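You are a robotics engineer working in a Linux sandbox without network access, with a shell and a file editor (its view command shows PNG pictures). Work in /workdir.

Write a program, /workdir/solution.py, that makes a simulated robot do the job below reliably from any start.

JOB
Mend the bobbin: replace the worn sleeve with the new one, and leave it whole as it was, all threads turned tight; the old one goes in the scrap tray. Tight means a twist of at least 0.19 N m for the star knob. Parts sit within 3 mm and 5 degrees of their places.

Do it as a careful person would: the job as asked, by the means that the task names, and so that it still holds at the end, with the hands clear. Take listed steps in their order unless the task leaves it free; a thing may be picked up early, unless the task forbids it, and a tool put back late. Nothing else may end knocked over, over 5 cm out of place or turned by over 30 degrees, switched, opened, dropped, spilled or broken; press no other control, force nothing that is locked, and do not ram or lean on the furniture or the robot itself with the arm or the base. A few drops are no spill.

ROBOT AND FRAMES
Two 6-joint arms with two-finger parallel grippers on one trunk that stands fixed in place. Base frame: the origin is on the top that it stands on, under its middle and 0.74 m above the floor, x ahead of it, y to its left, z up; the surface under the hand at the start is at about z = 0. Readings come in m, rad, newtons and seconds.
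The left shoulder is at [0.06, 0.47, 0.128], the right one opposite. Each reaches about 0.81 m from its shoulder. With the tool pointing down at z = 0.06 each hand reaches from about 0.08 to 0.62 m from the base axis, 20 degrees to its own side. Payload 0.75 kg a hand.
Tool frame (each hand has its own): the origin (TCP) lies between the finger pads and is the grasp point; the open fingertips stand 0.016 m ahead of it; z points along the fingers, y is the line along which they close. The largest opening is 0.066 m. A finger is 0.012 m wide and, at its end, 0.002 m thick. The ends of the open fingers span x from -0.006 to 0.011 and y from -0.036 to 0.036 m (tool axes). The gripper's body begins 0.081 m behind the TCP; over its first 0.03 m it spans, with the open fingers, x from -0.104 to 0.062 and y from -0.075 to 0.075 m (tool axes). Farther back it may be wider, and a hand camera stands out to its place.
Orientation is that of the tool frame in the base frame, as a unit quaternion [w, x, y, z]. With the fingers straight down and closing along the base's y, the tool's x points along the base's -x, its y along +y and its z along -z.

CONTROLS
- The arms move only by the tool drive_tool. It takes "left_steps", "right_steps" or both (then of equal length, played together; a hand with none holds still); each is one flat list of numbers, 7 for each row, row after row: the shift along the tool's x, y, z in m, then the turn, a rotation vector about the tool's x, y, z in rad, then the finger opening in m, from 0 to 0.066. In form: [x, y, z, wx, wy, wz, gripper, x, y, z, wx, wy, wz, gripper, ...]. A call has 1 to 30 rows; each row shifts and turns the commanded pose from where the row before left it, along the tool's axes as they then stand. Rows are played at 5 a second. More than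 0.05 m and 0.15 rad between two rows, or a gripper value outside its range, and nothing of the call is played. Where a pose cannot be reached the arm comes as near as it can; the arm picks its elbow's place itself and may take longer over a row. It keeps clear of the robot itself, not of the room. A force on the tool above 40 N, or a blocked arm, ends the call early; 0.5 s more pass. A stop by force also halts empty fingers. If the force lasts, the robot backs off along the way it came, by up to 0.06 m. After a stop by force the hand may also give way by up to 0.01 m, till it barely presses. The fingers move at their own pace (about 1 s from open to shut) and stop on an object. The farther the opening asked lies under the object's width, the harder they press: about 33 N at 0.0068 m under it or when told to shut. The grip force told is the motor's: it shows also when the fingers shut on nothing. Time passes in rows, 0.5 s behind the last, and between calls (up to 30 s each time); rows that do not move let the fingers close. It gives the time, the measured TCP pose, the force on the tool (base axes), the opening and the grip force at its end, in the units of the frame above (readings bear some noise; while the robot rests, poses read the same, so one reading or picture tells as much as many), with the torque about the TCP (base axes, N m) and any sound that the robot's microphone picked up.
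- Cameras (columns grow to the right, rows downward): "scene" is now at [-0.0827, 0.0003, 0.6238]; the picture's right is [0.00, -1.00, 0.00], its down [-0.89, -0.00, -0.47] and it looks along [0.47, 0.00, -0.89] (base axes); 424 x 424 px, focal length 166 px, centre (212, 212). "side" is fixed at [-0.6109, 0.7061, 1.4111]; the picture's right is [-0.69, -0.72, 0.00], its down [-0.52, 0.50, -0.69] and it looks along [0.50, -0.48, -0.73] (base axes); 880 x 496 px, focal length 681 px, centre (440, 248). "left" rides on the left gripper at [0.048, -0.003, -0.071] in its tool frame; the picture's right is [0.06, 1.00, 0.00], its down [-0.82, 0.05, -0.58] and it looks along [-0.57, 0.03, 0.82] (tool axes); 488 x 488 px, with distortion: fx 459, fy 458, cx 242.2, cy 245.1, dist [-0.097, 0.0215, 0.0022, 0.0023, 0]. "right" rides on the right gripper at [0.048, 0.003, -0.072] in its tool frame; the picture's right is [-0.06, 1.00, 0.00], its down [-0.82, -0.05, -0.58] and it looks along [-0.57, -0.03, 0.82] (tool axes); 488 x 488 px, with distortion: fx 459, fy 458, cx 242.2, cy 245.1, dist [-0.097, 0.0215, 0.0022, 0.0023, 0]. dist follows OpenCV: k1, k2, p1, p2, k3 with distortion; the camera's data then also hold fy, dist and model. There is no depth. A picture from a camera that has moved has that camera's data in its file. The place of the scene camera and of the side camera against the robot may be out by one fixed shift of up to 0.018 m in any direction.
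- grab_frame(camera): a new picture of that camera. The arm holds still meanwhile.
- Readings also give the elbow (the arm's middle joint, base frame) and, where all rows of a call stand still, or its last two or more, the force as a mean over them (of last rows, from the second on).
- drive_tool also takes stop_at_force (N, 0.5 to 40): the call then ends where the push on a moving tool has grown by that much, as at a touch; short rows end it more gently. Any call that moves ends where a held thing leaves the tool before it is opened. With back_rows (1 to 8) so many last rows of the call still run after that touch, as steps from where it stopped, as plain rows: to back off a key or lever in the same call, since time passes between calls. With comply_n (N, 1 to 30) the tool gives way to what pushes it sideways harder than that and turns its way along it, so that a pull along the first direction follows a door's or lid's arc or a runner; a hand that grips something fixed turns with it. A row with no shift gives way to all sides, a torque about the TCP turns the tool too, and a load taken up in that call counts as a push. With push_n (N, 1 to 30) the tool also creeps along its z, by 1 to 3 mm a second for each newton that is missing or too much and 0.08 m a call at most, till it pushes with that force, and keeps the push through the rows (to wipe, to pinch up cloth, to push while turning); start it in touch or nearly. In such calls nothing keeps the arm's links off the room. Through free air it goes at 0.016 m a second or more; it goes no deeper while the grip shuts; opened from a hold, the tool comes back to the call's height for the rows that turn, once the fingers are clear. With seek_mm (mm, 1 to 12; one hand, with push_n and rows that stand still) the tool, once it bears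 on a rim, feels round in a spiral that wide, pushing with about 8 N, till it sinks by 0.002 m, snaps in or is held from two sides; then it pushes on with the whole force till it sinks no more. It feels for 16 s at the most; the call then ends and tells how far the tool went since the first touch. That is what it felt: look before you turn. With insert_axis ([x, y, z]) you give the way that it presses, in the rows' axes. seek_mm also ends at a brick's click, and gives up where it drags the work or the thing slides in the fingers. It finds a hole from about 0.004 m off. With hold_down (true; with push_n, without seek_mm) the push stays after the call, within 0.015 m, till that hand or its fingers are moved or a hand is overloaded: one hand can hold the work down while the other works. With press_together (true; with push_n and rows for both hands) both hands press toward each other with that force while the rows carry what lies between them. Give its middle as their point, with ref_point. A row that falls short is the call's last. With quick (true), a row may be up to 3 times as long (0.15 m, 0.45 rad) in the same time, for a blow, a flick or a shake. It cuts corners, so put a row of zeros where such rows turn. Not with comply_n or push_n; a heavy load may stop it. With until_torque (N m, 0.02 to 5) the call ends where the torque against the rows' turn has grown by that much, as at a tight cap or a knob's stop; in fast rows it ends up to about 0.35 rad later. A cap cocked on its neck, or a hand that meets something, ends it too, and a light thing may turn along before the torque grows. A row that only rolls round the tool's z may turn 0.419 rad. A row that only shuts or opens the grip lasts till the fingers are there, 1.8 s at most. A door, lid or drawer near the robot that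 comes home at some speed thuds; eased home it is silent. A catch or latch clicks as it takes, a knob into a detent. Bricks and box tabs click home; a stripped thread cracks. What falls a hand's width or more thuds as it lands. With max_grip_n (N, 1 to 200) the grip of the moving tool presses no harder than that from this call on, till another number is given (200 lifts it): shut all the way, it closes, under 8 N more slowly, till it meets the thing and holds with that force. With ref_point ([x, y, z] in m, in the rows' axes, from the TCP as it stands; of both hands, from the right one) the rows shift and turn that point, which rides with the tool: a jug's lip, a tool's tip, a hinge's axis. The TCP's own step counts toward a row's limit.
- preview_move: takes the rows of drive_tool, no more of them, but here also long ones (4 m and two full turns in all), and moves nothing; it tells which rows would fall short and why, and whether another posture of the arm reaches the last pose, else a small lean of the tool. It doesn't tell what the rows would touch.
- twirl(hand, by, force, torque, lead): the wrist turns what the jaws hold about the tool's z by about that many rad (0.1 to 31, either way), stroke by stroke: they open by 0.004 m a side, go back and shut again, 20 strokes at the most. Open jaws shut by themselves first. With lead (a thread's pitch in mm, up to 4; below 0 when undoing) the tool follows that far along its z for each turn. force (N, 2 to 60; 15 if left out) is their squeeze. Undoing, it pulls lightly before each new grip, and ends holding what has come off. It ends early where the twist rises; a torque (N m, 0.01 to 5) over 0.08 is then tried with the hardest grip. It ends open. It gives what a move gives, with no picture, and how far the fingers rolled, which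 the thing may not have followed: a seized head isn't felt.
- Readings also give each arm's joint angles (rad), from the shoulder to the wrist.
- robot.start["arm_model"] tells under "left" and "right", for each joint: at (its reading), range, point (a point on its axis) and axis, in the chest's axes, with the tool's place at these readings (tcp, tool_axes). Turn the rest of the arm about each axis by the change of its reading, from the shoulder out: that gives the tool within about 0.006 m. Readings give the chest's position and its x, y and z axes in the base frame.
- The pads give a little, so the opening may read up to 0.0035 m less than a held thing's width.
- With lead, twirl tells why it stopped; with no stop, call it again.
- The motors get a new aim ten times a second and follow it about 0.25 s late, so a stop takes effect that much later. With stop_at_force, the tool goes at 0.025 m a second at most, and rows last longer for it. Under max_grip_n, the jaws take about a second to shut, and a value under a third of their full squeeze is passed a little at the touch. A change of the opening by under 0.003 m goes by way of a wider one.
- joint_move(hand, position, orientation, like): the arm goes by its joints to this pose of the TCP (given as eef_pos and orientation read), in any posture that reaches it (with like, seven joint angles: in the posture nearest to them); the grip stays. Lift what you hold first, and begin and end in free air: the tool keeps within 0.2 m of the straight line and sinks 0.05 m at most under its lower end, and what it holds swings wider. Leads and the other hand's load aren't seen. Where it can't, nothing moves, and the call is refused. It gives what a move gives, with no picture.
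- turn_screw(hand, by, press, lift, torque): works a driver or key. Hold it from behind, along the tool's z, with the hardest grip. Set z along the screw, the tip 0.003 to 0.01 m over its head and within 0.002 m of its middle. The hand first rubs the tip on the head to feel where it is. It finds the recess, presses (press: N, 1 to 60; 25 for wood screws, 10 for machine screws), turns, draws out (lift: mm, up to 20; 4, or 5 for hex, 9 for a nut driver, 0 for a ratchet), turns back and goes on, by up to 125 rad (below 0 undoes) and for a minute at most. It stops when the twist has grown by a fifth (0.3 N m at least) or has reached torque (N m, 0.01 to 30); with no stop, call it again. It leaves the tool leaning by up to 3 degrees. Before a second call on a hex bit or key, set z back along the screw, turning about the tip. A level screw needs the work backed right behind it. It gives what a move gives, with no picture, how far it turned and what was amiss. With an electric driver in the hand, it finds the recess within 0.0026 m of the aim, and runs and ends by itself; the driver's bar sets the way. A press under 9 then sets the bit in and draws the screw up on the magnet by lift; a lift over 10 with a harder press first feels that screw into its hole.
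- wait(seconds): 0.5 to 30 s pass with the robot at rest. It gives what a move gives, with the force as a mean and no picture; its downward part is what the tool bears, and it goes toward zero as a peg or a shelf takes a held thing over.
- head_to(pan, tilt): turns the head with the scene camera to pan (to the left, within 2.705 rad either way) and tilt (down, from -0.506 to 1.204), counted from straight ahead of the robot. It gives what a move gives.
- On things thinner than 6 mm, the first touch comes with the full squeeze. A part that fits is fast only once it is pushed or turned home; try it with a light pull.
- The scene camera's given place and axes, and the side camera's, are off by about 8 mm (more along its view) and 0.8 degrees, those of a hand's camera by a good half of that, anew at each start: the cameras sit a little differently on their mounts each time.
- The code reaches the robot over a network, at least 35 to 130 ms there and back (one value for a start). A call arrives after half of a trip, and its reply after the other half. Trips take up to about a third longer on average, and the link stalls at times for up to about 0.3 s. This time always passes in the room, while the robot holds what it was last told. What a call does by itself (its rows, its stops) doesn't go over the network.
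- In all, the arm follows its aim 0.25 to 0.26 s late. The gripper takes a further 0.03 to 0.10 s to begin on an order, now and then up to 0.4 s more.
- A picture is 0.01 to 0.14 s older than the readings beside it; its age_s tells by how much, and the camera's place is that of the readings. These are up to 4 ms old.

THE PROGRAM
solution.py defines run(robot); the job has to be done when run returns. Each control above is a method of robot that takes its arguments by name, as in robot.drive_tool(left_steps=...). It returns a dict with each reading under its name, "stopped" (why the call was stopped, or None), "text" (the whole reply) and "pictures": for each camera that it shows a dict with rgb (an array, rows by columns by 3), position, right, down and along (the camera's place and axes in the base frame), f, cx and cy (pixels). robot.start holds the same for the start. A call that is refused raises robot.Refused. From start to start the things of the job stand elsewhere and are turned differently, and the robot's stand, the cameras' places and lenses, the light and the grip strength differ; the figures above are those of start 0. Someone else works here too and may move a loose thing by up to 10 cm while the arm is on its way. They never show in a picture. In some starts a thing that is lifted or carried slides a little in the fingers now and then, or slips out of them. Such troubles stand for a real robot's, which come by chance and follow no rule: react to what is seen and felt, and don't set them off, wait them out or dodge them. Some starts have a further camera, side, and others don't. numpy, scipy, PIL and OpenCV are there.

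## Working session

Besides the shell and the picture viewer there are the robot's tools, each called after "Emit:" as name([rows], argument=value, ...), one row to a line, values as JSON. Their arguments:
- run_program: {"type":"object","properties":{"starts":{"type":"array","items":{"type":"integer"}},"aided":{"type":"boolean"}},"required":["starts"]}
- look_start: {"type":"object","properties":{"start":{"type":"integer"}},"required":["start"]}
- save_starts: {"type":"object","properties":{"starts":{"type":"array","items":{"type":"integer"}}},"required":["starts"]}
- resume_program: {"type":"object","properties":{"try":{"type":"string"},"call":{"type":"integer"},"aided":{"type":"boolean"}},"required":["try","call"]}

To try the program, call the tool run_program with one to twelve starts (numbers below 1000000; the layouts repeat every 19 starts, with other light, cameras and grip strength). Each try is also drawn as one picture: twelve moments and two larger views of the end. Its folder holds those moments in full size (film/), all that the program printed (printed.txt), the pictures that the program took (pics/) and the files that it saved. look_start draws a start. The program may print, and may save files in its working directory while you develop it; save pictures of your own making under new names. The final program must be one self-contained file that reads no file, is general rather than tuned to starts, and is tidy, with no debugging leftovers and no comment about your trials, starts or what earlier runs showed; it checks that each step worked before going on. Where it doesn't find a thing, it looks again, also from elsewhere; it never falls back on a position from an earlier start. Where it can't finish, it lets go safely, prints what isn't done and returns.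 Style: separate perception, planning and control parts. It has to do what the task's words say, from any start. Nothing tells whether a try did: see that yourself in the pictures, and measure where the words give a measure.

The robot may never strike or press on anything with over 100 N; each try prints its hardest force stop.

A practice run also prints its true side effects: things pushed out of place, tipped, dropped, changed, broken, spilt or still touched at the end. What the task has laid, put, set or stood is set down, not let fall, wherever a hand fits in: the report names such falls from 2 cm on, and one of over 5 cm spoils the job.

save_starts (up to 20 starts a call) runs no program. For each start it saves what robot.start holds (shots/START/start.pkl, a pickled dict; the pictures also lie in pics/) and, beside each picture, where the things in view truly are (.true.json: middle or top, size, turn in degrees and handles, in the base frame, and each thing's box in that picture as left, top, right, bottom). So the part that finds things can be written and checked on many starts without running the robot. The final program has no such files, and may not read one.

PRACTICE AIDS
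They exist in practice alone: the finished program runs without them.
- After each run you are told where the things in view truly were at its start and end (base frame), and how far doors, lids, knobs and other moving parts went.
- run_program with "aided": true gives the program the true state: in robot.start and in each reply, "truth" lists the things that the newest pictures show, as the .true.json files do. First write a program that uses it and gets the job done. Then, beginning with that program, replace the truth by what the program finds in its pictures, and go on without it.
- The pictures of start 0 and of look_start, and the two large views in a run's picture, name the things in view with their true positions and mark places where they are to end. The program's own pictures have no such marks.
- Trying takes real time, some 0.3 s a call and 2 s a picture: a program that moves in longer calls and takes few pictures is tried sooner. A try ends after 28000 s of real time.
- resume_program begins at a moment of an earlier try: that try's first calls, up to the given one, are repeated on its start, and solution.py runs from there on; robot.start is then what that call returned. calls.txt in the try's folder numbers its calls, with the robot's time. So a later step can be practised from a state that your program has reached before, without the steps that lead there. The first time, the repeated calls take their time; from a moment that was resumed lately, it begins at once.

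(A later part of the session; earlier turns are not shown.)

```bash
cd /workdir; cat dev/parts/p6_job.py
```

```text
# =================================================================================================
# Skills: looking for things and handling them
# =================================================================================================

class Scout:
    """Takes the cameras to where they can see, and finds what is lost."""

    SCENE_SLACK = doubt(0.002, 0.002, 1, 1)

    def __init__(self, robot, belief, planner, arms):
        self.robot, self.belief, self.planner, self.arms = robot, belief, planner, arms
        self.studied, self.first_survey = set(), None

    def nearest_arms(self, place):
        return sorted(self.arms.values(), key=lambda arm: np.linalg.norm(arm.chain.shoulder - place))

    def travel(self, arm, goal):
        """Only one arm works at a time."""
        self.arms[HANDS[arm.hand == 'left']].park()
        arm.travel(goal)

    def whole(self, name):
        """The parts that are looked for together with a thing."""
        return [name] + (self.belief.children(name) if name == 'stand' else [])

    def scene(self, known):
        view = View(self.robot.grab_frame(camera='scene')['pictures']['scene'], 'scene')
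        return Survey(view, self.belief.pose('scene eye'), known(HANDS))

    def lose(self, name):
        self.belief.forget(name)
        raise Trouble(f'the {TITLE[name]} is not where it was')

    def glance(self, *names):
        """Checks loose things on the table with the scene camera, as far as the arms leave them in view."""
        survey = self.scene(self.planner.robot_balls)
        survey.view.hidden[~survey.open] = 1
        for name in names:
            if self.belief.parent[name] is None and self.belief.match(survey.view, [name], self.SCENE_SLACK):
                jump = level_doubt(name, self.belief.pose(name), 0.01, 1e-4, 0.1, 10)
                if not self.belief.observe(survey.view, name, jump=jump, least=0.45, slack=self.SCENE_SLACK):
                    self.lose(name)

    def see(self, arm, name):
        """Corrects a thing's pose from the hand's camera. A loose thing that is not there is lost."""
        if name == 'stand' or self.belief.parent[name] == 'stand':
            return self.see_bobbin(arm)
        pose = self.belief.pose(name)
        self.belief.loosen(name, level_doubt(name, pose, 5e-4, 1e-5, 0.02, 3))
        if not self.belief.observe(arm.look(), name, jump=level_doubt(name, pose, 0.01, 0.001, 0.5, 15)):
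            self.lose(name)

    def see_bobbin(self, arm):
        """Where the bobbin looks wrong, both its place and the arm's errors are put in doubt."""
        self.belief.loosen('stand', doubt(4e-4, 1e-5, 0.02, 0.4))
        if not self.belief.observe(arm.look(), *self.whole('stand'), jump=doubt(0.004, 0.002, 0.5, 2), least=0.4):
            self.belief.loosen('stand', doubt(0.01, 5e-4, 0.1, 3))
            self.belief.loosen(arm.hand, np.diag(Belief.JOINT_ERROR ** 2) / 4)
            self.studied.discard(arm.hand)
            raise Trouble('the bobbin does not look as expected')

    def beside_bobbin(self, arm, turn, height):
        """Takes the hand's camera to where it sees the bobbin from above and from one side."""
        stand = self.belief.pose('stand')
        away = stand[:3, 3] - arm.chain.shoulder
        poses = [headed(stand, np.arctan2(away[1], away[0]) + turn + aside) @ shift(x=-0.03) @ grip_pose(height, tilt)
                 for tilt in (0, 15, -15) for aside in (0, 0.5, -0.5)]
        pose = next((pose for pose in poses if self.planner.ease(arm.hand, [pose]) > 0.3), None)
        if pose is not None:
            self.travel(arm, pose)
        return pose is not None

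    def study_bobbin(self, arm):
        """Looks at the bobbin from three sides, once for each arm. That also shows up the arm's errors."""
        if arm.hand not in self.studied:
            for turn, height in ((0, 0.215), (2, 0.2), (-2, 0.2)):
                if self.beside_bobbin(arm, turn, height):
                    with suppress(Trouble):
                        self.see_bobbin(arm)
            self.studied.add(arm.hand)

    def suppose(self, name, pose, spread):
        """Puts a thing into the belief. The bobbin is whole when it is first found."""
        self.belief.place(name, pose, level_doubt(name, pose, *spread) + doubt(0, 0, 0, 15 * lying(pose)))
        if name == 'stand':
            self.mount('worn', COLLAR_TOP, 3e-4)
            self.mount('knob', DRUM_TOP, 5e-4, 0, 15)

    def mount(self, name, height, height_doubt, angle=0.0, angle_doubt=1):
        """Takes a thing to sit on the bobbin's axis."""
        self.belief.place(name, shift(z=height) @ spin(angle), doubt(3e-4, height_doubt, 0.2, angle_doubt), 'stand')

    def guesses(self, survey, name, others=()):
        """Where a thing may be, the nearest to where it was last seen first."""
        poses = [pose for pose in (*others, *survey.guesses(name)) if not survey.on_leaflet(pose, self.planner.leaflet)]
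        if name in self.belief.last_seen:
            poses.sort(key=lambda pose: np.linalg.norm(pose[:2, 3] - self.belief.last_seen[name][:2]))
        return poses[:5]

    def spot(self, survey, name):
        """Takes a thing to stand upright where the scene camera sees it."""
        for pose in self.guesses(survey, name):
            self.suppose(name, pose, (0.02, 0.0007, 0.15, 5))
            if self.belief.observe(survey.view, *self.whole(name), least=0.5, slack=self.SCENE_SLACK):
                return True
            self.belief.forget(name, note=False)
        return False

    def identify(self, survey, name, guess):
        """Tries each way in which the thing may rest near a guess, and keeps the best fit that makes sense."""
        guess, trials, spread = guess @ shift(z=self.planner.floor(guess[:3, 3])), [], (0.015, 0.002, 2, 15)
        for rest in resting_poses(name):
            self.suppose(name, guess @ rest, spread)
            fit = self.belief.match(survey.view, self.whole(name))
            if fit and fit.support > 0.42:
                self.belief.local[name] = guess @ rest @ twist(fit.twists[:6])
                if name not in SMALL_PARTS or (survey.shows(name, self.belief.pose(name))
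                                               and not self.planner.overlaps(name)):
                    trials.append((fit.merit, self.belief.pose(name)))
        if trials:
            self.suppose(name, max(trials, key=lambda trial: trial[0])[1], spread)
            if self.belief.observe(survey.view, *self.whole(name)):
                return True
        self.belief.forget(name, note=False)
        return False

    def inspect(self, name, place):
        """Looks down on a place with a free hand's camera. Tells whether the thing was found."""
        for arm in self.nearest_arms(place):
            pose = None if arm.load() else self.planner.vantage(arm.hand, place)
            if pose is not None:
                self.travel(arm, pose)
                view, eye = arm.look(), arm.hand + ' eye'
                view.hide_fingers(self.belief.pose(arm.hand, eye), self.belief.opening[arm.hand])
                survey = Survey(view, self.belief.pose(eye), self.planner.known_balls(()))
                guesses = self.guesses(survey, name) + [shift(*place[:2])] * (name in SMALL_PARTS)
                return any(self.identify(survey, name, guess) for guess in guesses)
        return False

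    def fell_back(self, name):
        """Whether a thing that was lost over the bobbin has come to sit on it."""
        stand = self.belief.pose('stand')[:3, 3]
        if np.linalg.norm((self.belief.last_seen.get(name, stand + 1) - stand)[:2]) > 0.03:
            return False
        arm = next(arm for arm in self.nearest_arms(stand) if not arm.load())
        if not self.beside_bobbin(arm, 0, 0.25):
            return False
        self.see_bobbin(arm)
        view = arm.look()
        for height in (THREAD_START,) if name == 'knob' else (COLLAR_TOP, 0.06, 0.09, 0.11):
            self.mount(name, height, 0.003 if name == 'knob' else 0.01, 0, 15)
            if self.belief.observe(view, name, least=0.5):
                return True
        self.belief.forget(name, note=False)
        return False

    def find(self, name):
        """Looks for a thing with the scene camera, then place by place with the hands' cameras."""
        if name in SMALL_PARTS and self.fell_back(name):
            return True
        for arm in self.arms.values():
            arm.park()
        survey = self.scene(self.planner.known_balls)
        if (name not in SMALL_PARTS or any(map(Arm.load, self.arms.values()))) and self.spot(survey, name):
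            return True
        hint = self.belief.last_seen.get(name, np.array([0.22, 0, 0]))
        grid = [np.array([x, y, 0]) for x in (0.1, 0.26, 0.42) for y in np.arange(-0.45, 0.4, 0.16)]
        grid.sort(key=lambda point: np.linalg.norm((point - hint)[:2]))
        changes = survey.changes(self.first_survey, self.planner.known_balls(HANDS, flat=False))
        places = [pose[:3, 3] for pose in self.guesses(survey, name, changes)]
        return any(self.inspect(name, place) for place in places + [hint] + grid)


class Handler:
    """Picks things up, carries them and sets them down."""

    # A sleeve that is squeezed goes oval and binds on the drum.
    GRIP_FORCE = {'knob': 25, 'worn': 7, 'new': 7}
    GRIP_WIDTH = {'knob': (0.033, 0.058), 'worn': (0.045, 0.059), 'new': (0.045, 0.059)}

    def __init__(self, belief, planner, arms, scout):
        self.belief, self.planner, self.arms, self.scout = belief, planner, arms, scout

    def holder(self, name):
        return self.arms.get(self.belief.parent.get(name))

    def height(self, name):
        return self.belief.pose(name, 'stand')[2, 3]

    def off_axis(self, name):
        return np.hypot(*self.belief.pose(name, 'stand')[:2, 3])

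    def tool_for(self, name, pose):
        """The tool pose that puts the held thing at a pose."""
        return pose @ inv(self.belief.local[name])

    def on_axis(self, name, height):
        """The tool pose that puts the held thing on the bobbin's axis at a height, turned as it is."""
        goal = self.belief.pose('stand') @ shift(z=height)
        return self.tool_for(name, goal @ spin(heading(inv(goal) @ self.belief.pose(name))))

    def close_on(self, arm, name):
        low, high = self.GRIP_WIDTH[name]
        if not low < arm.fingers(0, self.GRIP_FORCE[name]) < high:
            raise Trouble(f'the grip on the {TITLE[name]} failed')

    def hold(self, arm, name):
        self.belief.attach(name, arm.hand, doubt(0.001, 5e-4, 0.5, 4))
        self.check_hold(arm)

    def check_hold(self, arm):
        """Measures how the load lies in the hand, and gives it up as lost if the fingers have shut."""
        name, view = arm.load(), arm.look()
        if arm.reading('opening') < self.GRIP_WIDTH[name][0]:
            self.belief.forget(name)
            raise Trouble(f'the {TITLE[name]} slipped out of the fingers')
        play = self.belief.grip_play(name)
        self.belief.loosen(name, 0.3 * play)
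        for scale in (9, 60):
            if self.belief.observe(view, name, jump=scale * play, least=0.3):
                break
        return view

    def watch(self, arm):
        """Measures the load and the bobbin under it in one view."""
        name, view = arm.load(), self.check_hold(arm)
        self.belief.loosen('stand', doubt(3e-4, 1e-5, 0.02, 0.3))
        self.belief.observe(view, *self.scout.whole('stand'))
        overlap = DRUM_TOP - self.height(name)
        if name != 'knob' and overlap > 0.006 and self.off_axis(name) < min(0.004 + overlap / 2, 0.025):
            ends = np.outer([0, min(overlap, SLEEVE_H)], UP)
            self.belief.require(name, 'stand', lambda pose: apply(pose, ends)[:, :2].ravel(), [3e-4] * 4)

    def take(self, arm, name, grip):
        """Comes down on a thing, looking on the way, grips it and lifts it."""
        on_bobbin = self.belief.parent[name] == 'stand'
        self.scout.travel(arm, self.planner.approach(name, grip, 0.075))
        self.scout.see(arm, name)
        arm.settle(self.planner.approach(name, grip, 0.045), 0.002)
        self.scout.see(arm, name)
        arm.settle(self.planner.approach(name, grip, 0.036))
        arm.settle(self.planner.approach(name, grip, 0), 0.0015)
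        self.scout.see(arm, name)
        self.close_on(arm, name)
        self.hold(arm, name)
        if on_bobbin:
            self.draw_off(arm)
        else:
            arm.rise(arm.pose()[2, 3] + 0.03)
            self.check_hold(arm)

    def draw_off(self, arm):
        """Raises the load along the bobbin's axis until it is clear of the stud."""
        name = arm.load()
        for _ in range(12):
            height = self.height(name)
            if height > STUD_TOP + 0.008 or self.off_axis(name) > 0.03:
                return
            arm.expect_free(arm.slide(self.on_axis(name, min(height + 0.025, STUD_TOP + 0.016)),
                                      free=False, pace=0.005))
            self.watch(arm)
        raise Trouble(f'the {TITLE[name]} does not come off')

    def carry(self, arm, goal, heights, ignore=()):
        """Brings the load to the first of some heights over a goal. Returns the goal as it is turned."""
        name = arm.load()
        self.draw_off(arm)
        _, goal = self.planner.turn_to_suit(arm.hand, goal, [inv(self.belief.local[name])], heights, ignore)
        if goal is None:
            raise Trouble(f'the {arm.hand} hand has no room')
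        self.scout.travel(arm, self.tool_for(name, goal @ shift(z=heights[0])))
        return goal

    def touch_down(self, arm, spot):
        """Lowers the load on to a spot under it until the arm lags."""
        name = arm.load()
        self.check_hold(arm)
        arm.settle(self.tool_for(name, shift(z=0.01) @ spot), 0.002, 0.002)
        self.check_hold(arm)
        for depth in (0.003, 0.007, 0.011):
            arm.slide(self.tool_for(name, shift(z=-depth) @ spot), free=False, pace=0.003)
            self.check_hold(arm)
            if self.belief.pose(name)[2, 3] > spot[2, 3] - depth + 0.0015:
                break

    def set_down(self, arm, spot):
        """Stands the load on a spot under it, lets go and looks at it."""
        name = arm.load()
        self.touch_down(arm, spot)
        pose = self.belief.pose(name)
        self.belief.place(name, shift(*pose[:2, 3], spot[2, 3]) @ spin(heading(pose)), doubt(0.004, 7e-4, 0.3, 5))
        arm.fingers(WIDE_OPEN)
        arm.rise(arm.pose()[2, 3] + 0.06)
        self.scout.see(arm, name)

    def set_aside(self, arm, hands):
        """Leaves the load on the table where these hands reach it."""
        name = arm.load()
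        spot = self.planner.choose_spot(arm.hand, hands, name, [inv(self.belief.local[name])])
        if spot is None:
            raise Trouble(f'there is no room for the {TITLE[name]}')
        self.set_down(arm, self.carry(arm, spot, SET_DOWN))

    def stand_up(self, name):
< truncated lines 305-315 >
...gnore):
        """The arm and the grip that best take a thing to a goal, or None."""
        best = 0, None
        for arm in self.scout.nearest_arms(goal[:3, 3] / 2 + self.belief.pose(name)[:3, 3] / 2):
            rating, grip = self.planner.choose_grip(arm.hand, name, goal, heights, ignore)
            if rating > best[0] * 1.2:
                best = rating, (arm, grip)
        return best[1]

    def fetch(self, name, target, floor, heights):
        """Gets a thing into a hand that can bring it to a target, passing it on by the table if need be."""
        goal, ignore = self.belief.pose(target) @ shift(z=floor), (target, *self.belief.children(target))
        arm = self.holder(name)
        if arm and self.planner.turn_to_suit(arm.hand, goal, [inv(self.belief.local[name])], heights, ignore)[0] > 0:
            return arm
        plan = None if arm else self.plan_fetch(name, goal, heights, ignore)
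        if plan is None:
            if not arm:
                plans = (self.plan_fetch(name, spot, SET_DOWN, ()) for spot in self.planner.free_spots(HANDS, name)[:3])
                arm, grip = next(filter(None, plans), (None, None))
                if not arm:
                    raise Trouble(f'no hand reaches the {TITLE[name]}')
                self.take(arm, name, grip)
            self.set_aside(arm, HANDS)
            plan = self.plan_fetch(name, goal, heights, ignore)
        if plan is None:
            raise Trouble(f'no hand can bring the {TITLE[name]} to the {TITLE[target]}')
        if target == 'stand' or self.belief.parent[name] == 'stand':
            self.scout.study_bobbin(plan[0])
        self.take(plan[0], name, plan[1])
        return plan[0]

    def enter(self, arm, mouth, depth):
        """Feeds the load over a mouth on the bobbin's axis. It sinks only while it is within a funnel."""
        name = arm.load()
        for gap in (0.026, 0.018):
            self.watch(arm)
            arm.expect_free(arm.slide(self.on_axis(name, mouth + gap)))
        arm.expect_free(arm.slide(shift(z=-0.006) @ arm.pose()))
        lowest, stalls = np.inf, 0
        for _ in range(30):
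            self.watch(arm)
            pose = self.belief.pose(name, 'stand')
            x, y, height = pose[:3, 3]
            if height < mouth - depth:
                return
            if height < lowest - 0.001:
                lowest, stalls = height, 0
            if stalls > 3 or lean(pose) > 0.06:
                break
            sinks = height < mouth or np.hypot(x, y) < 0.0009 + 0.25 * max(0, height - mouth - 0.003)
            stalls += sinks and height < mouth + 0.002
            arm.nudge(-self.belief.pose('stand')[:3, :3] @ [0.7 * x, 0.7 * y, 0.0025 * sinks])
        raise Trouble(f'the {TITLE[name]} does not go on to the bobbin')

    def lower(self, arm, heights, lag):
        """Lowers the load along the bobbin's axis, with no more push than the soft arm's lag gives."""
        name = arm.load()
        for height in heights:
            for _ in range(3):
                arm.expect_free(arm.slide(self.on_axis(name, height), free=False, pace=0.004))
                self.watch(arm)
                if self.height(name) < height + lag:
                    break
            else:
                raise Trouble(f'the {TITLE[name]} catches on the bobbin')

    def leave_on_bobbin(self, arm):
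        """Lets go of the load on the bobbin's axis, rises and looks at it."""
        name = arm.load()
        pose = self.belief.pose(name, 'stand')
        self.scout.mount(name, pose[2, 3], 0.002, heading(pose), 5)
        arm.fingers(WIDE_OPEN)
        arm.rise(arm.pose()[2, 3] + 0.05)
        view = arm.look()
        self.belief.observe(view, *self.scout.whole('stand'))
        if not self.belief.observe(view, name, jump=doubt(5e-4, 0.008, 1, 15)):
            self.belief.forget(name)
            raise Trouble(f'the {TITLE[name]} did not stay on the bobbin')


class Turner:
    """Turns the knob on its stud, stroke by stroke, and watches it rise or sink."""

    GRIP = spin(np.pi / 6) @ grip_pose(GRIPS['knob'][0])
    ROLL_END = 2.8
    # The motor's torque at which the knob is tight. It includes the wrist's own friction.
    TIGHT_TWIST = 0.5

    def __init__(self, belief, planner, scout, handler):
        self.belief, self.planner, self.scout, self.handler = belief, planner, scout, handler

    def over_knob(self, arm, height=0.0):
        """The tool pose on the stud's axis for a grip on the knob, with the roll as it is."""
        goal = self.belief.pose('stand') @ shift(z=self.handler.height('knob') + height) @ self.GRIP
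        return goal @ spin(heading(inv(goal) @ arm.pose()))

    def reach(self):
        """Brings the open fingers of the nearer hand round the knob."""
        arm = self.scout.nearest_arms(self.belief.pose('stand')[:3, 3])[0]
        self.scout.study_bobbin(arm)
        self.scout.travel(arm, self.over_knob(arm, 0.05))
        self.scout.see(arm, 'knob')
        arm.settle(self.over_knob(arm, 0.035), 0.0015)
        arm.settle(self.over_knob(arm), 0.002)
        self.scout.see(arm, 'knob')
        return arm

    def grip(self, arm, side):
        """Winds the open hand back towards one end of its roll and shuts it on two opposite lobes."""
        phase = heading(self.belief.pose('knob', arm.hand) @ self.GRIP)
        spare = (side * (side * self.ROLL_END - arm.rolled() - phase)) % (np.pi / 3)
        arm.expect_free(arm.roll(side * (self.ROLL_END - spare)))
        arm.settle(self.over_knob(arm))
        self.handler.close_on(arm, 'knob')
        return arm.rolled()

    def release(self, arm, gripped_at):
        """Opens the fingers after a stroke. Returns how much the knob rose."""
        before, turned = self.belief.local['knob'], arm.rolled() - gripped_at
        arm.fingers(WIDE_OPEN)
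        height = np.clip(before[2, 3] - turned / 2 / np.pi * PITCH, DRUM_TOP, THREAD_START + 0.001)
        self.scout.mount('knob', height, 0.001, heading(before) - turned, 10)
        self.scout.see(arm, 'knob')
        return self.handler.height('knob') - before[2, 3]

    def unscrew(self):
        """Turns the knob until it rises no more, and takes it off."""
        arm = self.reach()
        for _ in range(16):
            gripped_at = self.grip(arm, 1)
            arm.roll(-self.ROLL_END)
            if self.release(arm, gripped_at) < 0.0004 and self.handler.height('knob') > THREAD_START - 0.0015:
                break
        else:
            raise Trouble('the star knob does not come loose')
        self.grip(arm, -1)
        self.handler.hold(arm, 'knob')
        self.handler.draw_off(arm)

    def tighten(self, arm):
        """One stroke: briskly while the seat is far, then in small steps. Tells whether it ended tight."""
        free_turn = (self.handler.height('knob') - DRUM_TOP - 0.001) / PITCH * 2 * np.pi
        stiff = free_turn > 0.3 and arm.roll(min(arm.rolled() + free_turn, self.ROLL_END), until_torque=0.35)
        angle = arm.command[5] * arm.roll_sign()
        while arm.twist() < self.TIGHT_TWIST and angle < self.ROLL_END - 0.01:
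            angle = min(angle + (0.03 if stiff or arm.twist() > 0.17 else 0.2), self.ROLL_END)
            arm.expect_free(arm.roll(angle, pace=0.13))
        return arm.twist() >= self.TIGHT_TWIST

    def screw_down(self):
        """Turns the knob down until it is tight. Tells whether it is then on its seat."""
        arm, idle = self.reach(), 0
        while idle < 4:
            gripped_at = self.grip(arm, -1)
            arm.slide(shift(z=-0.002) @ arm.pose(), free=False)
            tight = self.tighten(arm)
            idle += self.release(arm, gripped_at) > -0.0005
            if tight:
                arm.rise(arm.pose()[2, 3] + 0.04)
                self.scout.see(arm, 'knob')
                return self.handler.height('knob') < DRUM_TOP + 0.0015
        return False


# =================================================================================================
# The job
# =================================================================================================

class Job:
    """Takes the next step that the believed state calls for, until none is left."""

    def __init__(self, robot):
        self.robot = robot
        self.belief = Belief(robot.start)
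        self.planner = Planner(self.belief)
        self.arms = {hand: Arm(robot, self.belief, self.planner, hand) for hand in HANDS}
        self.scout = Scout(robot, self.belief, self.planner, self.arms)
        self.handler = Handler(self.belief, self.planner, self.arms, self.scout)
        self.turner = Turner(self.belief, self.planner, self.scout, self.handler)
        self.ready = self.tight = False
        self.missing = set()
        self.failures = Trouble, robot.Refused, np.linalg.LinAlgError

    def prepare(self):
        """Clears the view, learns where each hand's camera sits from its fingers, and surveys the table."""
        first = View(self.robot.start['pictures']['scene'], 'scene')
        self.planner.leaflet = Survey(first, self.belief.pose('scene eye')).leaflet()
        for arm in self.arms.values():
            arm.rise(0.32)
            arm.park()
            arm.anchor()
            for width in (0.012, WIDE_OPEN):
                arm.fingers(width)
                self.belief.observe(arm.look(), arm.hand, slack=doubt(5e-4, 7e-4, 0.3, 0.3))
        survey = self.scout.first_survey = self.scout.scene(self.planner.known_balls)
        self.planner.leaflet = survey.leaflet()
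        for name in ('stand', 'tray', 'new'):
            self.scout.spot(survey, name)
        self.ready = True

    def find(self, name):
        if not self.scout.find(name):
            self.missing.add(name)

    def put_knob_aside(self):
        arm = self.handler.holder('knob')
        self.scout.glance('tray', 'new')
        self.handler.set_aside(arm, [arm.hand])

    def scrap_worn(self):
        arm = self.handler.fetch('worn', 'tray', TRAY_FLOOR, SET_DOWN)
        self.scout.glance('tray', 'new')
        spot = self.handler.carry(arm, self.belief.pose('tray') @ shift(z=TRAY_FLOOR), SET_DOWN, ('tray',))
        self.scout.glance('tray')
        self.handler.set_down(arm, shift(*self.belief.pose('tray')[:2, 3], TRAY_FLOOR) @ spin(heading(spot)))
        self.scout.see(arm, 'tray')

    def scrapped(self):
        """Whether the worn sleeve stands or lies in the tray."""
        if self.belief.parent['worn'] is not None or 'tray' not in self.belief.local:
            return False
        middle = apply(self.belief.pose('worn', 'tray'), UP * MIDDLE['worn'])
        return (abs(middle) < [TRAY[0] - 0.02, TRAY[1] - 0.02, TRAY_FLOOR + MIDDLE['worn'] + 0.01]).all()

    def fallen(self, name):
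        """Whether a part lies where it has to be picked up again."""
        loose = name in self.belief.children(None) and not (name == 'worn' and self.scrapped())
        return loose and lying(self.belief.pose(name))

    def bring_to_bobbin(self, name, seat):
        heights = (STUD_TOP + 0.03, seat)
        arm = self.handler.fetch(name, 'stand', 0, heights)
        self.handler.carry(arm, self.belief.pose('stand'), heights, self.scout.whole('stand'))
        return arm

    def fit_new(self):
        arm = self.bring_to_bobbin('new', COLLAR_TOP)
        self.handler.enter(arm, DRUM_TOP, 0.007)
        self.handler.lower(arm, np.linspace(DRUM_TOP - 0.018, COLLAR_TOP - 0.003, 7), 0.006)
        self.handler.leave_on_bobbin(arm)

    def place_knob(self):
        arm = self.bring_to_bobbin('knob', THREAD_START)
        self.handler.enter(arm, STUD_TOP, 0.0035)
        self.handler.leave_on_bobbin(arm)

    def fasten_knob(self):
        self.tight = self.turner.screw_down()
        if not self.tight:
            self.turner.unscrew()
            raise Trouble('the star knob did not run down its thread')

    def undone(self):
        """The parts of the job that are still to do, each with its step."""
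        parent = self.belief.parent.get
        seated = parent('new') == 'stand' and self.handler.height('new') < COLLAR_TOP + 0.002
        steps = [('survey the table', self.prepare, not self.ready)]
        steps += [(f'find the {TITLE[name]}', partial(self.find, name), name not in self.belief.local)
                  for name in TITLE if name not in self.missing]
        steps += [('unscrew the star knob', self.turner.unscrew, parent('knob') == 'stand' and not seated),
                  ('put the star knob aside', self.put_knob_aside, parent('knob') in HANDS and not seated)]
        steps += [(f'stand the {TITLE[name]} up', partial(self.handler.stand_up, name), self.fallen(name))
                  for name in SMALL_PARTS]
        steps += [('scrap the worn sleeve', self.scrap_worn, 'worn' in self.belief.local and not self.scrapped()),
                  ('fit the new sleeve', self.fit_new, not seated),
                  ('put the star knob back', self.place_knob, parent('knob') != 'stand'),
                  ('tighten the star knob', self.fasten_knob, not self.tight)]
        return [(title, step) for title, step, needed in steps if needed]

    def recover(self, let_go):
        """Finds out what the hands still hold and may set it down. An empty hand opens and rises clear."""
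        for arm in self.arms.values():
            with suppress(*self.failures):
                if arm.load():
                    self.handler.check_hold(arm)
                    if let_go:
                        self.handler.set_aside(arm, [arm.hand])
            with suppress(*self.failures):
                if not arm.load():
                    arm.fingers(WIDE_OPEN)
                    arm.rise(0.2)
                    arm.anchor()

    def mend(self):
        """Tries a failed step again, every third time with a new grip. Only the worn sleeve may stay lost."""
        failed = Counter()
        for _ in range(60):
            if not self.undone() or self.missing - {'worn'} or max(failed.values(), default=0) > 8:
                return
            title, step = self.undone()[0]
            try:
                step()
            except self.failures as failure:
                print(f'Could not {title} this time: {failure}')
                failed[title] += 1
                self.recover(let_go=failed[title] % 3 == 0)

    def leave(self):
        """Sets down whatever is still held, and takes the hands clear."""
        for arm in self.arms.values():
            with suppress(*self.failures):
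                if arm.load():
                    self.handler.set_aside(arm, [arm.hand])
            with suppress(*self.failures):
                arm.park()

    def report(self):
        undone = [f'find the {TITLE[name]}' for name in self.missing] + [title for title, _ in self.undone()]
        return 'Not done: ' + ', '.join(undone) + '.' if undone else 'The bobbin is mended.'


def run(robot):
    job = Job(robot)
    job.mend()
    job.leave()
    print(job.report())
```

```bash
cd /workdir; sed -n 300,320p dev/parts/p6_job.py; cat dev/parts/p5_control.py
```

```text
        if spot is None:
            raise Trouble(f'there is no room for the {TITLE[name]}')
        self.set_down(arm, self.carry(arm, spot, SET_DOWN))

    def stand_up(self, name):
        """Turns a fallen thing towards upright and lets it settle on the table, to be looked for anew."""
        hand, grip, spot = self.planner.choose_righting(name)
        arm = self.arms[hand]
        self.take(arm, name, grip)
        arm.travel(self.tool_for(name, shift(z=SET_DOWN[0]) @ spot))
        self.touch_down(arm, spot)
        self.belief.forget(name)
        arm.fingers(WIDE_OPEN)
        arm.rise(arm.pose()[2, 3] + 0.1)

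    def plan_fetch(self, name, goal, heights, ignore):
        """The arm and the grip that best take a thing to a goal, or None."""
        best = 0, None
        for arm in self.scout.nearest_arms(goal[:3, 3] / 2 + self.belief.pose(name)[:3, 3] / 2):
            rating, grip = self.planner.choose_grip(arm.hand, name, goal, heights, ignore)
            if rating > best[0] * 1.2:
# =================================================================================================
# Control: the soft arms, the fingers and the cameras
# =================================================================================================

class Arm:
    """Drives one arm. Its joints trail their command by a bias and by a slack against their motion."""

    SLACK = np.array([2, 9, 5, 2, 3, 1.5]) * 1e-3

    def __init__(self, robot, belief, planner, hand):
        self.robot, self.belief, self.planner, self.hand = robot, belief, planner, hand
        self.chain = belief.chain[hand]
        self.command = belief.joints[hand].copy()
        self.bias, self.sense = np.zeros(6), np.zeros(6)
        self.width, self.unsent = WIDE_OPEN, np.eye(4)
        self.reply = robot.start

    def pose(self):
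        return self.belief.pose(self.hand)

    def reading(self, name):
        return self.reply[f'{self.hand}_{name}']

    def take_in(self, reply):
        self.reply = reply
        w, x, y, z = self.reading('orientation')
        pose = frame(Rotation.from_quat([x, y, z, w]).as_matrix(), self.reading('eef_pos'))
        self.belief.read_tool(self.hand, pose, np.array(self.reading('joint angles'))[self.chain.moving])
        self.belief.opening[self.hand] = self.reading('opening')

    def anchor(self):
        """Sends the command as an absolute pose, so that it is known exactly. Needs free air."""
        pose, like = self.chain.tool(self.command), np.zeros(7)
        like[self.chain.moving] = self.command
        x, y, z, w = Rotation.from_matrix(pose[:3, :3]).as_quat().tolist()
        self.take_in(self.robot.joint_move(hand=self.hand, position=pose[:3, 3].tolist(),
                                           orientation=[w, x, y, z], like=like.tolist()))
        self.learn_bias()

    def play(self, rows, **options):
        """Plays the rows. Returns why they were stopped, or None."""
        for first in range(0, len(rows), 30):
            steps = [float(value) for row in rows[first:first + 30] for value in row]
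            self.take_in(self.robot.drive_tool(**{self.hand + '_steps': steps}, **options))
            if self.reply['stopped']:
                lead = 0 if 'measured' in self.reply['text'] else self.bias + self.SLACK * self.sense
                self.command = self.belief.joints[self.hand] + lead
                break
        return self.reply['stopped']

    def rows_to(self, command, pace, turn):
        first, last = self.chain.tool(self.command), self.chain.tool(command)
        count = int(max(np.linalg.norm(last[:3, 3] - first[:3, 3]) / pace,
                        np.abs(command - self.command).sum() / turn)) + 1
        poses = [self.chain.tool(joints) for joints in np.linspace(self.command, command, count + 1)]
        self.command = command.copy()
        return [self.row(inv(before) @ after) for before, after in zip(poses, poses[1:])]

    def row(self, step):
        """The row for a step of the tool. The robot takes four decimals; the rest goes into the next row."""
        step = self.unsent @ step
        six = np.round(np.r_[step[:3, 3], rotvec(step[:3, :3])], 4)
        self.unsent = inv(twist(six)) @ step
        return [*six, self.width]

    def still(self, count):
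        return [[0, 0, 0, 0, 0, 0, self.width]] * count

    def follow(self, path, free=True, pace=0.03, turn=0.14, **options):
        """Moves through true postures. Only a free move, touching nothing, teaches the bias."""
        rows, last = [], self.belief.joints[self.hand]
        for joints in path:
            wanted = joints - self.belief.error[self.hand]
            moved = abs(wanted - last) > 7e-4
            self.sense, last = np.where(moved, np.sign(wanted - last), self.sense), np.where(moved, wanted, last)
            rows += self.rows_to(wanted + self.bias + self.SLACK * self.sense, pace, turn)
        stopped = self.play(rows + self.still(2), **options)
        if free and not stopped:
            self.learn_bias()
        return stopped

    def learn_bias(self):
        self.bias = (self.command - self.belief.joints[self.hand] - self.SLACK * self.sense).clip(-0.06, 0.06)

    def nudge(self, offset):
        """Shifts the command a little, making no allowance for slack."""
        path = self.planner.line(self.hand, shift(*offset) @ self.pose())
        if path is None:
            raise Trouble(f'the {self.hand} hand cannot reach')
        rows = self.rows_to(self.command + path[-1] - self.planner.joints(self.hand), 0.004, 0.14)
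        self.expect_free(self.play(rows + self.still(1)))
        self.learn_bias()

    def slide(self, goal, step=0.01, **options):
        """Moves straight to a tool pose."""
        path = self.planner.line(self.hand, goal, step=step)
        if path is None:
            raise Trouble(f'the {self.hand} hand cannot reach')
        return self.follow(path, **options)

    def roll_sign(self):
        tool, _, axes = self.chain.links(self.command)
        return np.sign(axes[5] @ tool[:3, 2])

    def rolled(self):
        """The last joint's angle, counted about the tool's z axis."""
        return self.belief.joints[self.hand][5] * self.roll_sign()

    def roll(self, angle, pace=0.35, **options):
        """Turns the last joint alone, to an angle counted about the tool's z axis."""
        sign = self.roll_sign()
        change = angle - self.command[5] * sign
        count = int(abs(change) / pace) + 1
        step = round(change / count, 4)
        self.command[5] += count * step * sign
        self.sense[5] = np.sign(change) * sign
        return self.play([[0, 0, 0, 0, 0, step, self.width]] * count + self.still(2), **options)

    def twist(self):
        """The torque with which the hand turns about its z axis."""
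        return -np.dot(self.reading('ft_torque'), self.pose()[:3, 2])

    def settle(self, goal, across=0.001, height=0.003, tries=4):
        """Moves straight through free air and corrects until the tool is there."""
        for _ in range(tries):
            miss, turn = self.pose()[:3, 3] - goal[:3, 3], rotvec((inv(goal) @ self.pose())[:3, :3])
            if np.hypot(*miss[:2]) < across and abs(miss[2]) < height and np.linalg.norm(turn) < 8 * across:
                return
            self.expect_free(self.slide(goal))

    def travel(self, goal):
        """Moves to a tool pose by a clear way."""
        joints = self.planner.posture(self.hand, goal)
        if joints is None:
            raise Trouble(f'the {self.hand} hand cannot reach')
        self.expect_free(self.follow(self.planner.route(self.hand, joints)))

    def rise(self, height):
        """Moves straight up, if there is reach for it, so that the tool is at least this high."""
        path = self.planner.line(self.hand, shift(z=max(0.0, height - self.pose()[2, 3])) @ self.pose())
        if path and self.pose()[2, 3] < height - 0.01:
            self.expect_free(self.follow(path, pace=0.02))

    def park(self):
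        """Goes to wait high in front of its shoulder, out of the way and of the scene camera's view."""
        goal = shift(*self.chain.shoulder + [0.2, 0, 0.2]) @ FINGERS_DOWN
        if np.linalg.norm(self.pose()[:3, 3] - goal[:3, 3]) > 0.04:
            self.travel(goal)

    def expect_free(self, stopped):
        if stopped:
            raise Trouble(f'the {self.hand} hand was stopped: {stopped}')

    def fingers(self, width, force=25):
        self.width = width
        self.play(self.still(3), max_grip_n=force)
        return self.reading('opening')

    def look(self):
        view = View(self.robot.grab_frame(camera=self.hand)['pictures'][self.hand], self.hand)
        self.belief.read_tool(self.hand, view.given @ inv(self.belief.given_mount[self.hand]))
        return view

    def load(self):
        """The name of what the hand holds, or None."""
        return next(iter(self.belief.children(self.hand)), None)
```

```bash
cd /workdir; cat dev/parts/p4_plan.py
```

```text
# =================================================================================================
# Planning: postures and ways that keep clear
# =================================================================================================

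FINGERS_DOWN = frame(np.diag([-1.0, 1.0, -1.0]))

# Balls (x, y, z, radius) that cover the hand, in the tool frame.
HAND_BALLS = np.array(
    [(x, side * y, z, r) for side in (-1, 1)
     for x, y, z, r in ((0.003, 0.032, 0.008, 0.009), (0, 0.036, -0.018, 0.016), (-0.006, 0.042, -0.05, 0.025))]
    + [(x, y, -0.108, 0.03) for x in (-0.078, -0.022, 0.036) for y in (-0.05, 0, 0.05)]
    + [(0.055, 0, -0.085, 0.025), (-0.045, 0, -0.145, 0.05), (0.02, 0, -0.145, 0.05)])

# How high on a thing the hand grips, and its tilts from the thing's axis, the best first.
# The first tilt for a sleeve lets the hand's camera look straight down the bore.
GRIPS = {'knob': (0.028, (0, 15, -15, 30, 45, 60)), 'worn': (SLEEVE_H - 0.018, (31, 42, 18, 52, 5))}
GRIPS['new'] = GRIPS['worn']

# For a fallen thing: the grip's height and tilt, and the lean at which it is let go. From a small lean
# it settles upright. Otherwise it is laid on its side with a heading that suits the next grip.
RIGHTINGS = {'knob': ((0.027, 75, 30), (0.027, 65, 20), (0.027, 84, 39),
                      (0.003, 145, 105), (0.003, 135, 105), (0.027, 105, 105)),
             'worn': ((0.07, 52, 0), (0.07, 62, 0), (0.07, 42, 0), (0.07, 72, 10), (0.05, 90, 90))}
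RIGHTINGS['new'] = RIGHTINGS['worn']

# The heights over a spot between which a thing is set down.
SET_DOWN = (0.05, 0)


def grip_pose(height, tilt=0.0):
    """The tool in a thing's frame. A tilt brings the hand's camera over the thing's axis."""
    return shift(z=height) @ FINGERS_DOWN @ tip(tilt)


def box_distance(points, half_x, half_y, radius, height, hollow=False):
    sides = abs(points[:, :2]) - [half_x, half_y]
    across = np.linalg.norm(sides.clip(0), axis=1) + sides.max(1).clip(None, 0) - radius
    gaps = np.c_[abs(across + 0.003) - 0.003 if hollow else across, abs(points[:, 2] - height / 2) - height / 2]
    return np.linalg.norm(gaps.clip(0), axis=1) + gaps.max(1).clip(None, 0)


class Planner:
    """Works in true joint angles, that is, with the believed errors added to the readings."""

    def __init__(self, belief):
        self.belief = belief
        self.leaflet = None
        self.mast = np.c_[np.linspace((0, 0, 0.06), belief.pose('scene eye')[:3, 3] * [1.6, 1, 0.75], 14),
                          np.full(14, 0.03)]

    def joints(self, hand):
        return self.belief.joints[hand] + self.belief.error[hand]

    def balls(self, hand, joints):
        """Balls that cover an arm and what it holds."""
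        tool, points, _ = self.belief.chain[hand].links(joints)
        links = np.vstack([np.linspace(points[2], points[k], 6) for k in (1, 4)])
        parts = [np.c_[apply(tool, HAND_BALLS[:, :3]), HAND_BALLS[:, 3]], np.c_[links, np.full(12, 0.05)]]
        for name in self.belief.children(hand):
            _, _, radius, height = BULK[name][0]
            rim = np.vstack([circle(8) * (radius - 0.005) + UP * z for z in (0.005, height / 2, height - 0.005)])
            parts.append(np.c_[apply(tool @ self.belief.local[name], rim), np.full(len(rim), 0.005)])
        return np.vstack(parts)

    def robot_balls(self, hands):
        """Balls round the robot, with these of its arms."""
        parts = [self.mast, [(0, 0, 0.03, 0.065)]] + [self.balls(hand, self.joints(hand)) for hand in hands]
        parts += [[(*chain.shoulder[:2], z, radius)] for chain in self.belief.chain.values()
                  for z, radius in ((0, 0.115), (0.1, 0.08))]
        return np.vstack(parts)

    def known_balls(self, hands, flat=True):
        """The same, and balls round the things whose places are known, with the flat ones or without."""
        parts = [self.robot_balls(hands)]
        for name in self.belief.things():
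            for half_x, half_y, radius, height in BULK[name]:
                if flat or radius:
                    spans = [np.linspace(low, high, int((high - low) / 0.012) + 1)
                             for low, high in ((-half_x, half_x), (-half_y, half_y), (0, height))]
                    points = apply(self.belief.pose(name), np.stack(np.meshgrid(*spans), -1).reshape(-1, 3))
                    parts.append(np.c_[points, np.full(len(points), radius + 0.01)])
        return np.vstack(parts)

    def room_distance(self, points, ignore=()):
        """How far the points are from the fixtures and from the things that stand about."""
        found = [box_distance(points, 0, 0, 0.05, 0.095),
                 (np.linalg.norm(points[:, None] - self.mast[:, :3], axis=2) - self.mast[:, 3]).min(1)]
        if self.leaflet is not None:
            x, y, z = apply(inv(self.leaflet), points).T
            face = (LEAFLET_LEAN * z - LEAFLET_H * x) / np.hypot(LEAFLET_LEAN, LEAFLET_H)
            gaps = np.c_[np.maximum(face, z - LEAFLET_H), abs(y) - LEAFLET_HALF]
            found.append(np.linalg.norm(gaps.clip(0), axis=1) + gaps.max(1).clip(None, 0) - 0.01)
        for name in self.belief.things():
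            if name not in ignore and self.belief.parent[name] not in HANDS:
                local = apply(inv(self.belief.pose(name)), points)
                found += [box_distance(local, *size, hollow=name == 'tray') for size in BULK[name]]
        return np.min(found, 0)

    def overlaps(self, name):
        """Whether a thing is believed to be inside another."""
        middle = apply(self.belief.pose(name), UP[None] * MIDDLE[name])
        return self.room_distance(middle, (name,))[0] < 0

    def floor(self, place):
        """The height of what a thing rests on at a place."""
        for name, size, height in (('stand', CLEATS, PLATE[2]), ('tray', TRAY, TRAY_FLOOR)):
            if name in self.belief.local and (abs(apply(inv(self.belief.pose(name)), place))[:2] < size[:2]).all():
                return height
        return 0.0

    def clearance(self, hand, joints, ignore=()):
        """The smallest gap between the arm, with its load, and anything not to be ignored."""
        balls = self.balls(hand, joints)
        gaps = [self.room_distance(balls[:, :3], ignore) - balls[:, 3]]
        own = balls[:len(HAND_BALLS)]
        for chain in self.belief.chain.values():
            foot = own[:, :3] - chain.shoulder * [1, 1, 0]
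            gaps += [box_distance(foot, 0, 0, *size) - own[:, 3] for size in ((0.105, 0.03), (0.065, 0.17))]
        if 'other arm' not in ignore:
            other = HANDS[hand == 'left']
            others = self.balls(other, self.joints(other))
            gaps.append(np.linalg.norm(balls[:, None, :3] - others[:, :3], axis=2) - balls[:, 3:] - others[:, 3])
        if 'table' not in ignore:
            gaps.append(balls[:, 2] - balls[:, 3])
        return min(gap.min() for gap in gaps)

    def posture(self, hand, goal):
        """The elbow-up joint angles for a tool pose, or None."""
        chain = self.belief.chain[hand]
        seed = np.array([0, 0.2, 1.1, 0, 1.6, 0])
        wrist, ahead = (apply(pose, -0.2 * UP) - chain.shoulder for pose in (goal, chain.tool(seed)))
        seed[0] = (np.arctan2(wrist[1], wrist[0]) - np.arctan2(ahead[1], ahead[0])) * chain.axes[0, 2]
        tool, _, axes = chain.links(seed)
        seed[5] = heading(inv(tool) @ goal) * (axes[5] @ tool[:3, 2])
        joints = chain.solve(goal, seed)
        return None if joints is None else wrap(joints)

    def line(self, hand, goal, joints=None, step=0.01):
        """Postures along the straight way to a tool pose, or None where it is out of reach."""
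        chain = self.belief.chain[hand]
        path = [self.joints(hand) if joints is None else joints]
        first = chain.tool(path[0])
        way, turn = goal[:3, 3] - first[:3, 3], rotvec(first[:3, :3].T @ goal[:3, :3])
        count = int(max(np.linalg.norm(way) / step, np.linalg.norm(turn) / 0.25)) + 1
        for part in np.arange(1, count + 1) / count:
            path.append(chain.solve(frame(first[:3, :3] @ rot(turn * part), first[:3, 3] + way * part), path[-1]))
            if path[-1] is None or (path[-1] < chain.low).any() or (path[-1] > chain.high).any():
                return None
        return path[1:]

    def ease(self, hand, poses, ignore=()):
        """Rates a run of tool poses: 1 with ample room for joints and hand, 0 with none."""
        chain, joints, worst = self.belief.chain[hand], self.posture(hand, poses[0]), 1.0
        for pose in poses:
            joints = None if joints is None else chain.solve(pose, joints)
            if joints is None:
                return -np.inf
            over_table = apply(pose, HAND_BALLS[:, :3])[:, 2] - HAND_BALLS[:, 3]
            worst = min(worst, (chain.margin(joints) - 0.05) / 0.3, over_table.min() / 0.008)
            if worst > 0:
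                worst = min(worst, self.clearance(hand, joints, (*ignore, 'table', 'other arm')) / 0.04)
            if worst <= 0:
                break
        return worst

    def best(self, hand, runs, ignore=()):
        """The rating and the index of the best of some runs of tool poses. A short way counts a little."""
        options = [(-np.inf, 0, None)]
        for index, poses in enumerate(runs):
            rating = self.ease(hand, poses, ignore)
            if rating > 0:
                effort = np.abs(self.posture(hand, poses[0]) - self.joints(hand)).sum()
                options.append((rating - 0.03 * effort, rating, index))
        return max(options)[1:]

    def turn_to_suit(self, hand, base, grips, heights, ignore=()):
        """The rating and the frame, turned as best suits a hand that moves along its axis with these grips."""
        frames = [headed(base, angle) for angle in np.radians(np.arange(0, 360, 10))]
        runs = [[pose @ shift(z=z) @ grip for grip in grips for z in heights] for pose in frames]
        rating, index = self.best(hand, runs, ignore)
        return rating, None if index is None else frames[index]

    def approach(self, name, grip, distance):
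        """The tool pose at a distance from a grip: along an upright thing's axis, else along the fingers."""
        pose = self.belief.pose(name)
        return pose @ grip @ shift(z=-distance) if lying(pose) else pose @ shift(z=distance) @ grip

    def choose_grip(self, hand, name, goal, heights, ignore=()):
        """The rating and the grip with which a hand can best take a thing and bring it to a goal."""
        height, tilts = GRIPS[name]
        angles = np.radians(np.arange(30, 360, 60) if name == 'knob' else np.arange(0, 360, 10))
        on_bobbin = self.belief.parent[name] == 'stand'
        best = 0, None
        for rank, tilt in enumerate(tilts):
            grips = [spin(angle) @ grip_pose(height, tilt) for angle in angles]
            runs = [[self.approach(name, grip, z) for z in (0.13 if on_bobbin else 0.07, 0)] for grip in grips]
            rating, index = self.best(hand, runs, (name, 'stand') if on_bobbin else (name,))
            if rating > 0:
                rating = min(rating, self.turn_to_suit(hand, goal, [grips[index]], heights, (name, *ignore))[0])
            if rating * 0.7 ** rank > best[0]:
                best = rating * 0.7 ** rank, grips[index]
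            if best[0] > 0.7 ** (rank + 1):
                break
        return best

    def choose_righting(self, name):
        """The hand and the grip that best take a fallen thing, and the pose in which to let it go."""
        pose, options = self.belief.pose(name), []
        ends = [np.eye(4)] + [shift(z=SLEEVE_H) @ tip(180)] * (name != 'knob')
        turns = np.radians(np.arange(0, 360, 10) if lean(pose) > 2.6 else [0])
        bases = [end @ spin(np.arctan2(*(pose @ end)[2, 1::-1]) + turn) for end in ends for turn in turns]
        holds = [grip_pose(height, tilt) @ shift(z=-0.004) for height, tilt, _ in RIGHTINGS[name]]
        for hand, (rank, hold) in product(HANDS, enumerate(holds)):
            runs = [[self.approach(name, base @ hold, distance) for distance in (0.07, 0)] for base in bases]
            rating, index = self.best(hand, runs, (name,))
            if rating > 0:
                rest = tipped(name, RIGHTINGS[name][rank][2]) @ spin(np.pi)
                options.append((rating * 0.9 ** rank * (0.1 if lying(rest) else 1), hand, bases[index], hold, rest))
        for _, hand, base, hold, rest in sorted(options, key=lambda option: -option[0]):
            spot = self.choose_spot(hand, [hand], name, [rest @ hold] + [rest @ holds[0]] * int(lying(rest)))
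            if spot is not None:
                return hand, base @ hold, spot @ rest @ inv(base)
        raise Trouble(f'no hand can stand the {TITLE[name]} up')

    def choose_spot(self, hand, hands, name, grips):
        """A free spot that some hands reach, turned to suit one of them with these grips, or None."""
        for spot in self.free_spots(hands, name):
            rating, spot = self.turn_to_suit(hand, spot, grips, SET_DOWN, (name,))
            if rating > 0.3:
                return spot
        return None

    def free_spots(self, hands, name):
        """Places on the table, near the stand and well clear of all else, that these hands reach."""
        stand = self.belief.pose('stand')[:3, 3] * [1, 1, 0]
        spots = np.vstack([stand + circle(24) * radius for radius in (0.15, 0.18, 0.21, 0.25)])
        room = self.room_distance(spots + 0.01 * UP, ('stand', name))
        reach = [np.linalg.norm((spots - self.belief.chain[hand].shoulder)[:, :2], axis=1) for hand in hands]
        scores = (room.clip(None, 0.12) - 0.4 * np.max(abs(np.array(reach) - 0.38), 0)
                  - 0.2 * np.linalg.norm(spots - stand, axis=1))
        return [shift(*spots[index]) for index in np.argsort(-scores)
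                if spots[index, 0] > 0.06 and room[index] > 0.05][:12]

    def vantage(self, hand, place):
        """A tool pose from which the hand's camera looks down on a place, or None."""
        inwards = unit((self.belief.chain[hand].shoulder + [0.3, 0, 0] - place) * [1, 1, 0])
        for offset in (0, 0.05, 0.1):
            base = shift(*place * [1, 1, 0] + inwards * offset)
            rating, turned = self.turn_to_suit(hand, base, [grip_pose(0, 31)], (0.19,))
            if rating > 0.5:
                return turned @ grip_pose(0.19, 31)
        return None

    def route(self, hand, goal):
        """A clear way to a posture: up as little as needed, across by the joints, and down."""
        chain = self.belief.chain[hand]
        ends = [(joints, chain.tool(joints), self.clearance(hand, joints)) for joints in (self.joints(hand), goal)]

        def shortfall(joints):
            place = chain.tool(joints)[:3, 3]
            need = min(gap - 0.003 + 0.25 * np.linalg.norm(place - pose[:3, 3]) for _, pose, gap in ends)
            return min(need, 0.03) - self.clearance(hand, joints)

        best = np.inf, None
        for level in (0, 0.1, 0.14, 0.18, 0.22, 0.26, 0.3, 0.34):
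            for inwards in (0, 0.06, 0.12):
                legs = []
                for joints, pose, _ in ends:
                    rise = max(0, level - pose[2, 3])
                    back = unit((chain.shoulder - pose[:3, 3]) * [1, 1, 0]) * inwards
                    first = self.line(hand, shift(z=min(rise, 0.05)) @ pose, joints, 0.02)
                    second = first and self.line(hand, shift(*back[:2], rise) @ pose, first[-1], 0.02)
                    legs.append(second and [joints] + first + second)
                if not all(legs):
                    continue
                count = int(np.abs(legs[0][-1] - legs[1][-1]).max() / 0.08) + 2
                path = legs[0][1:] + list(np.linspace(legs[0][-1], legs[1][-1], count)[1:-1]) + legs[1][::-1]
                best = min(best, (max(map(shortfall, path)), path), key=lambda option: option[0])
                if best[0] <= 0:
                    return best[1]
        if best[0] > 0.018:
            raise Trouble(f'the {hand} hand has no clear way')
        return best[1]
```

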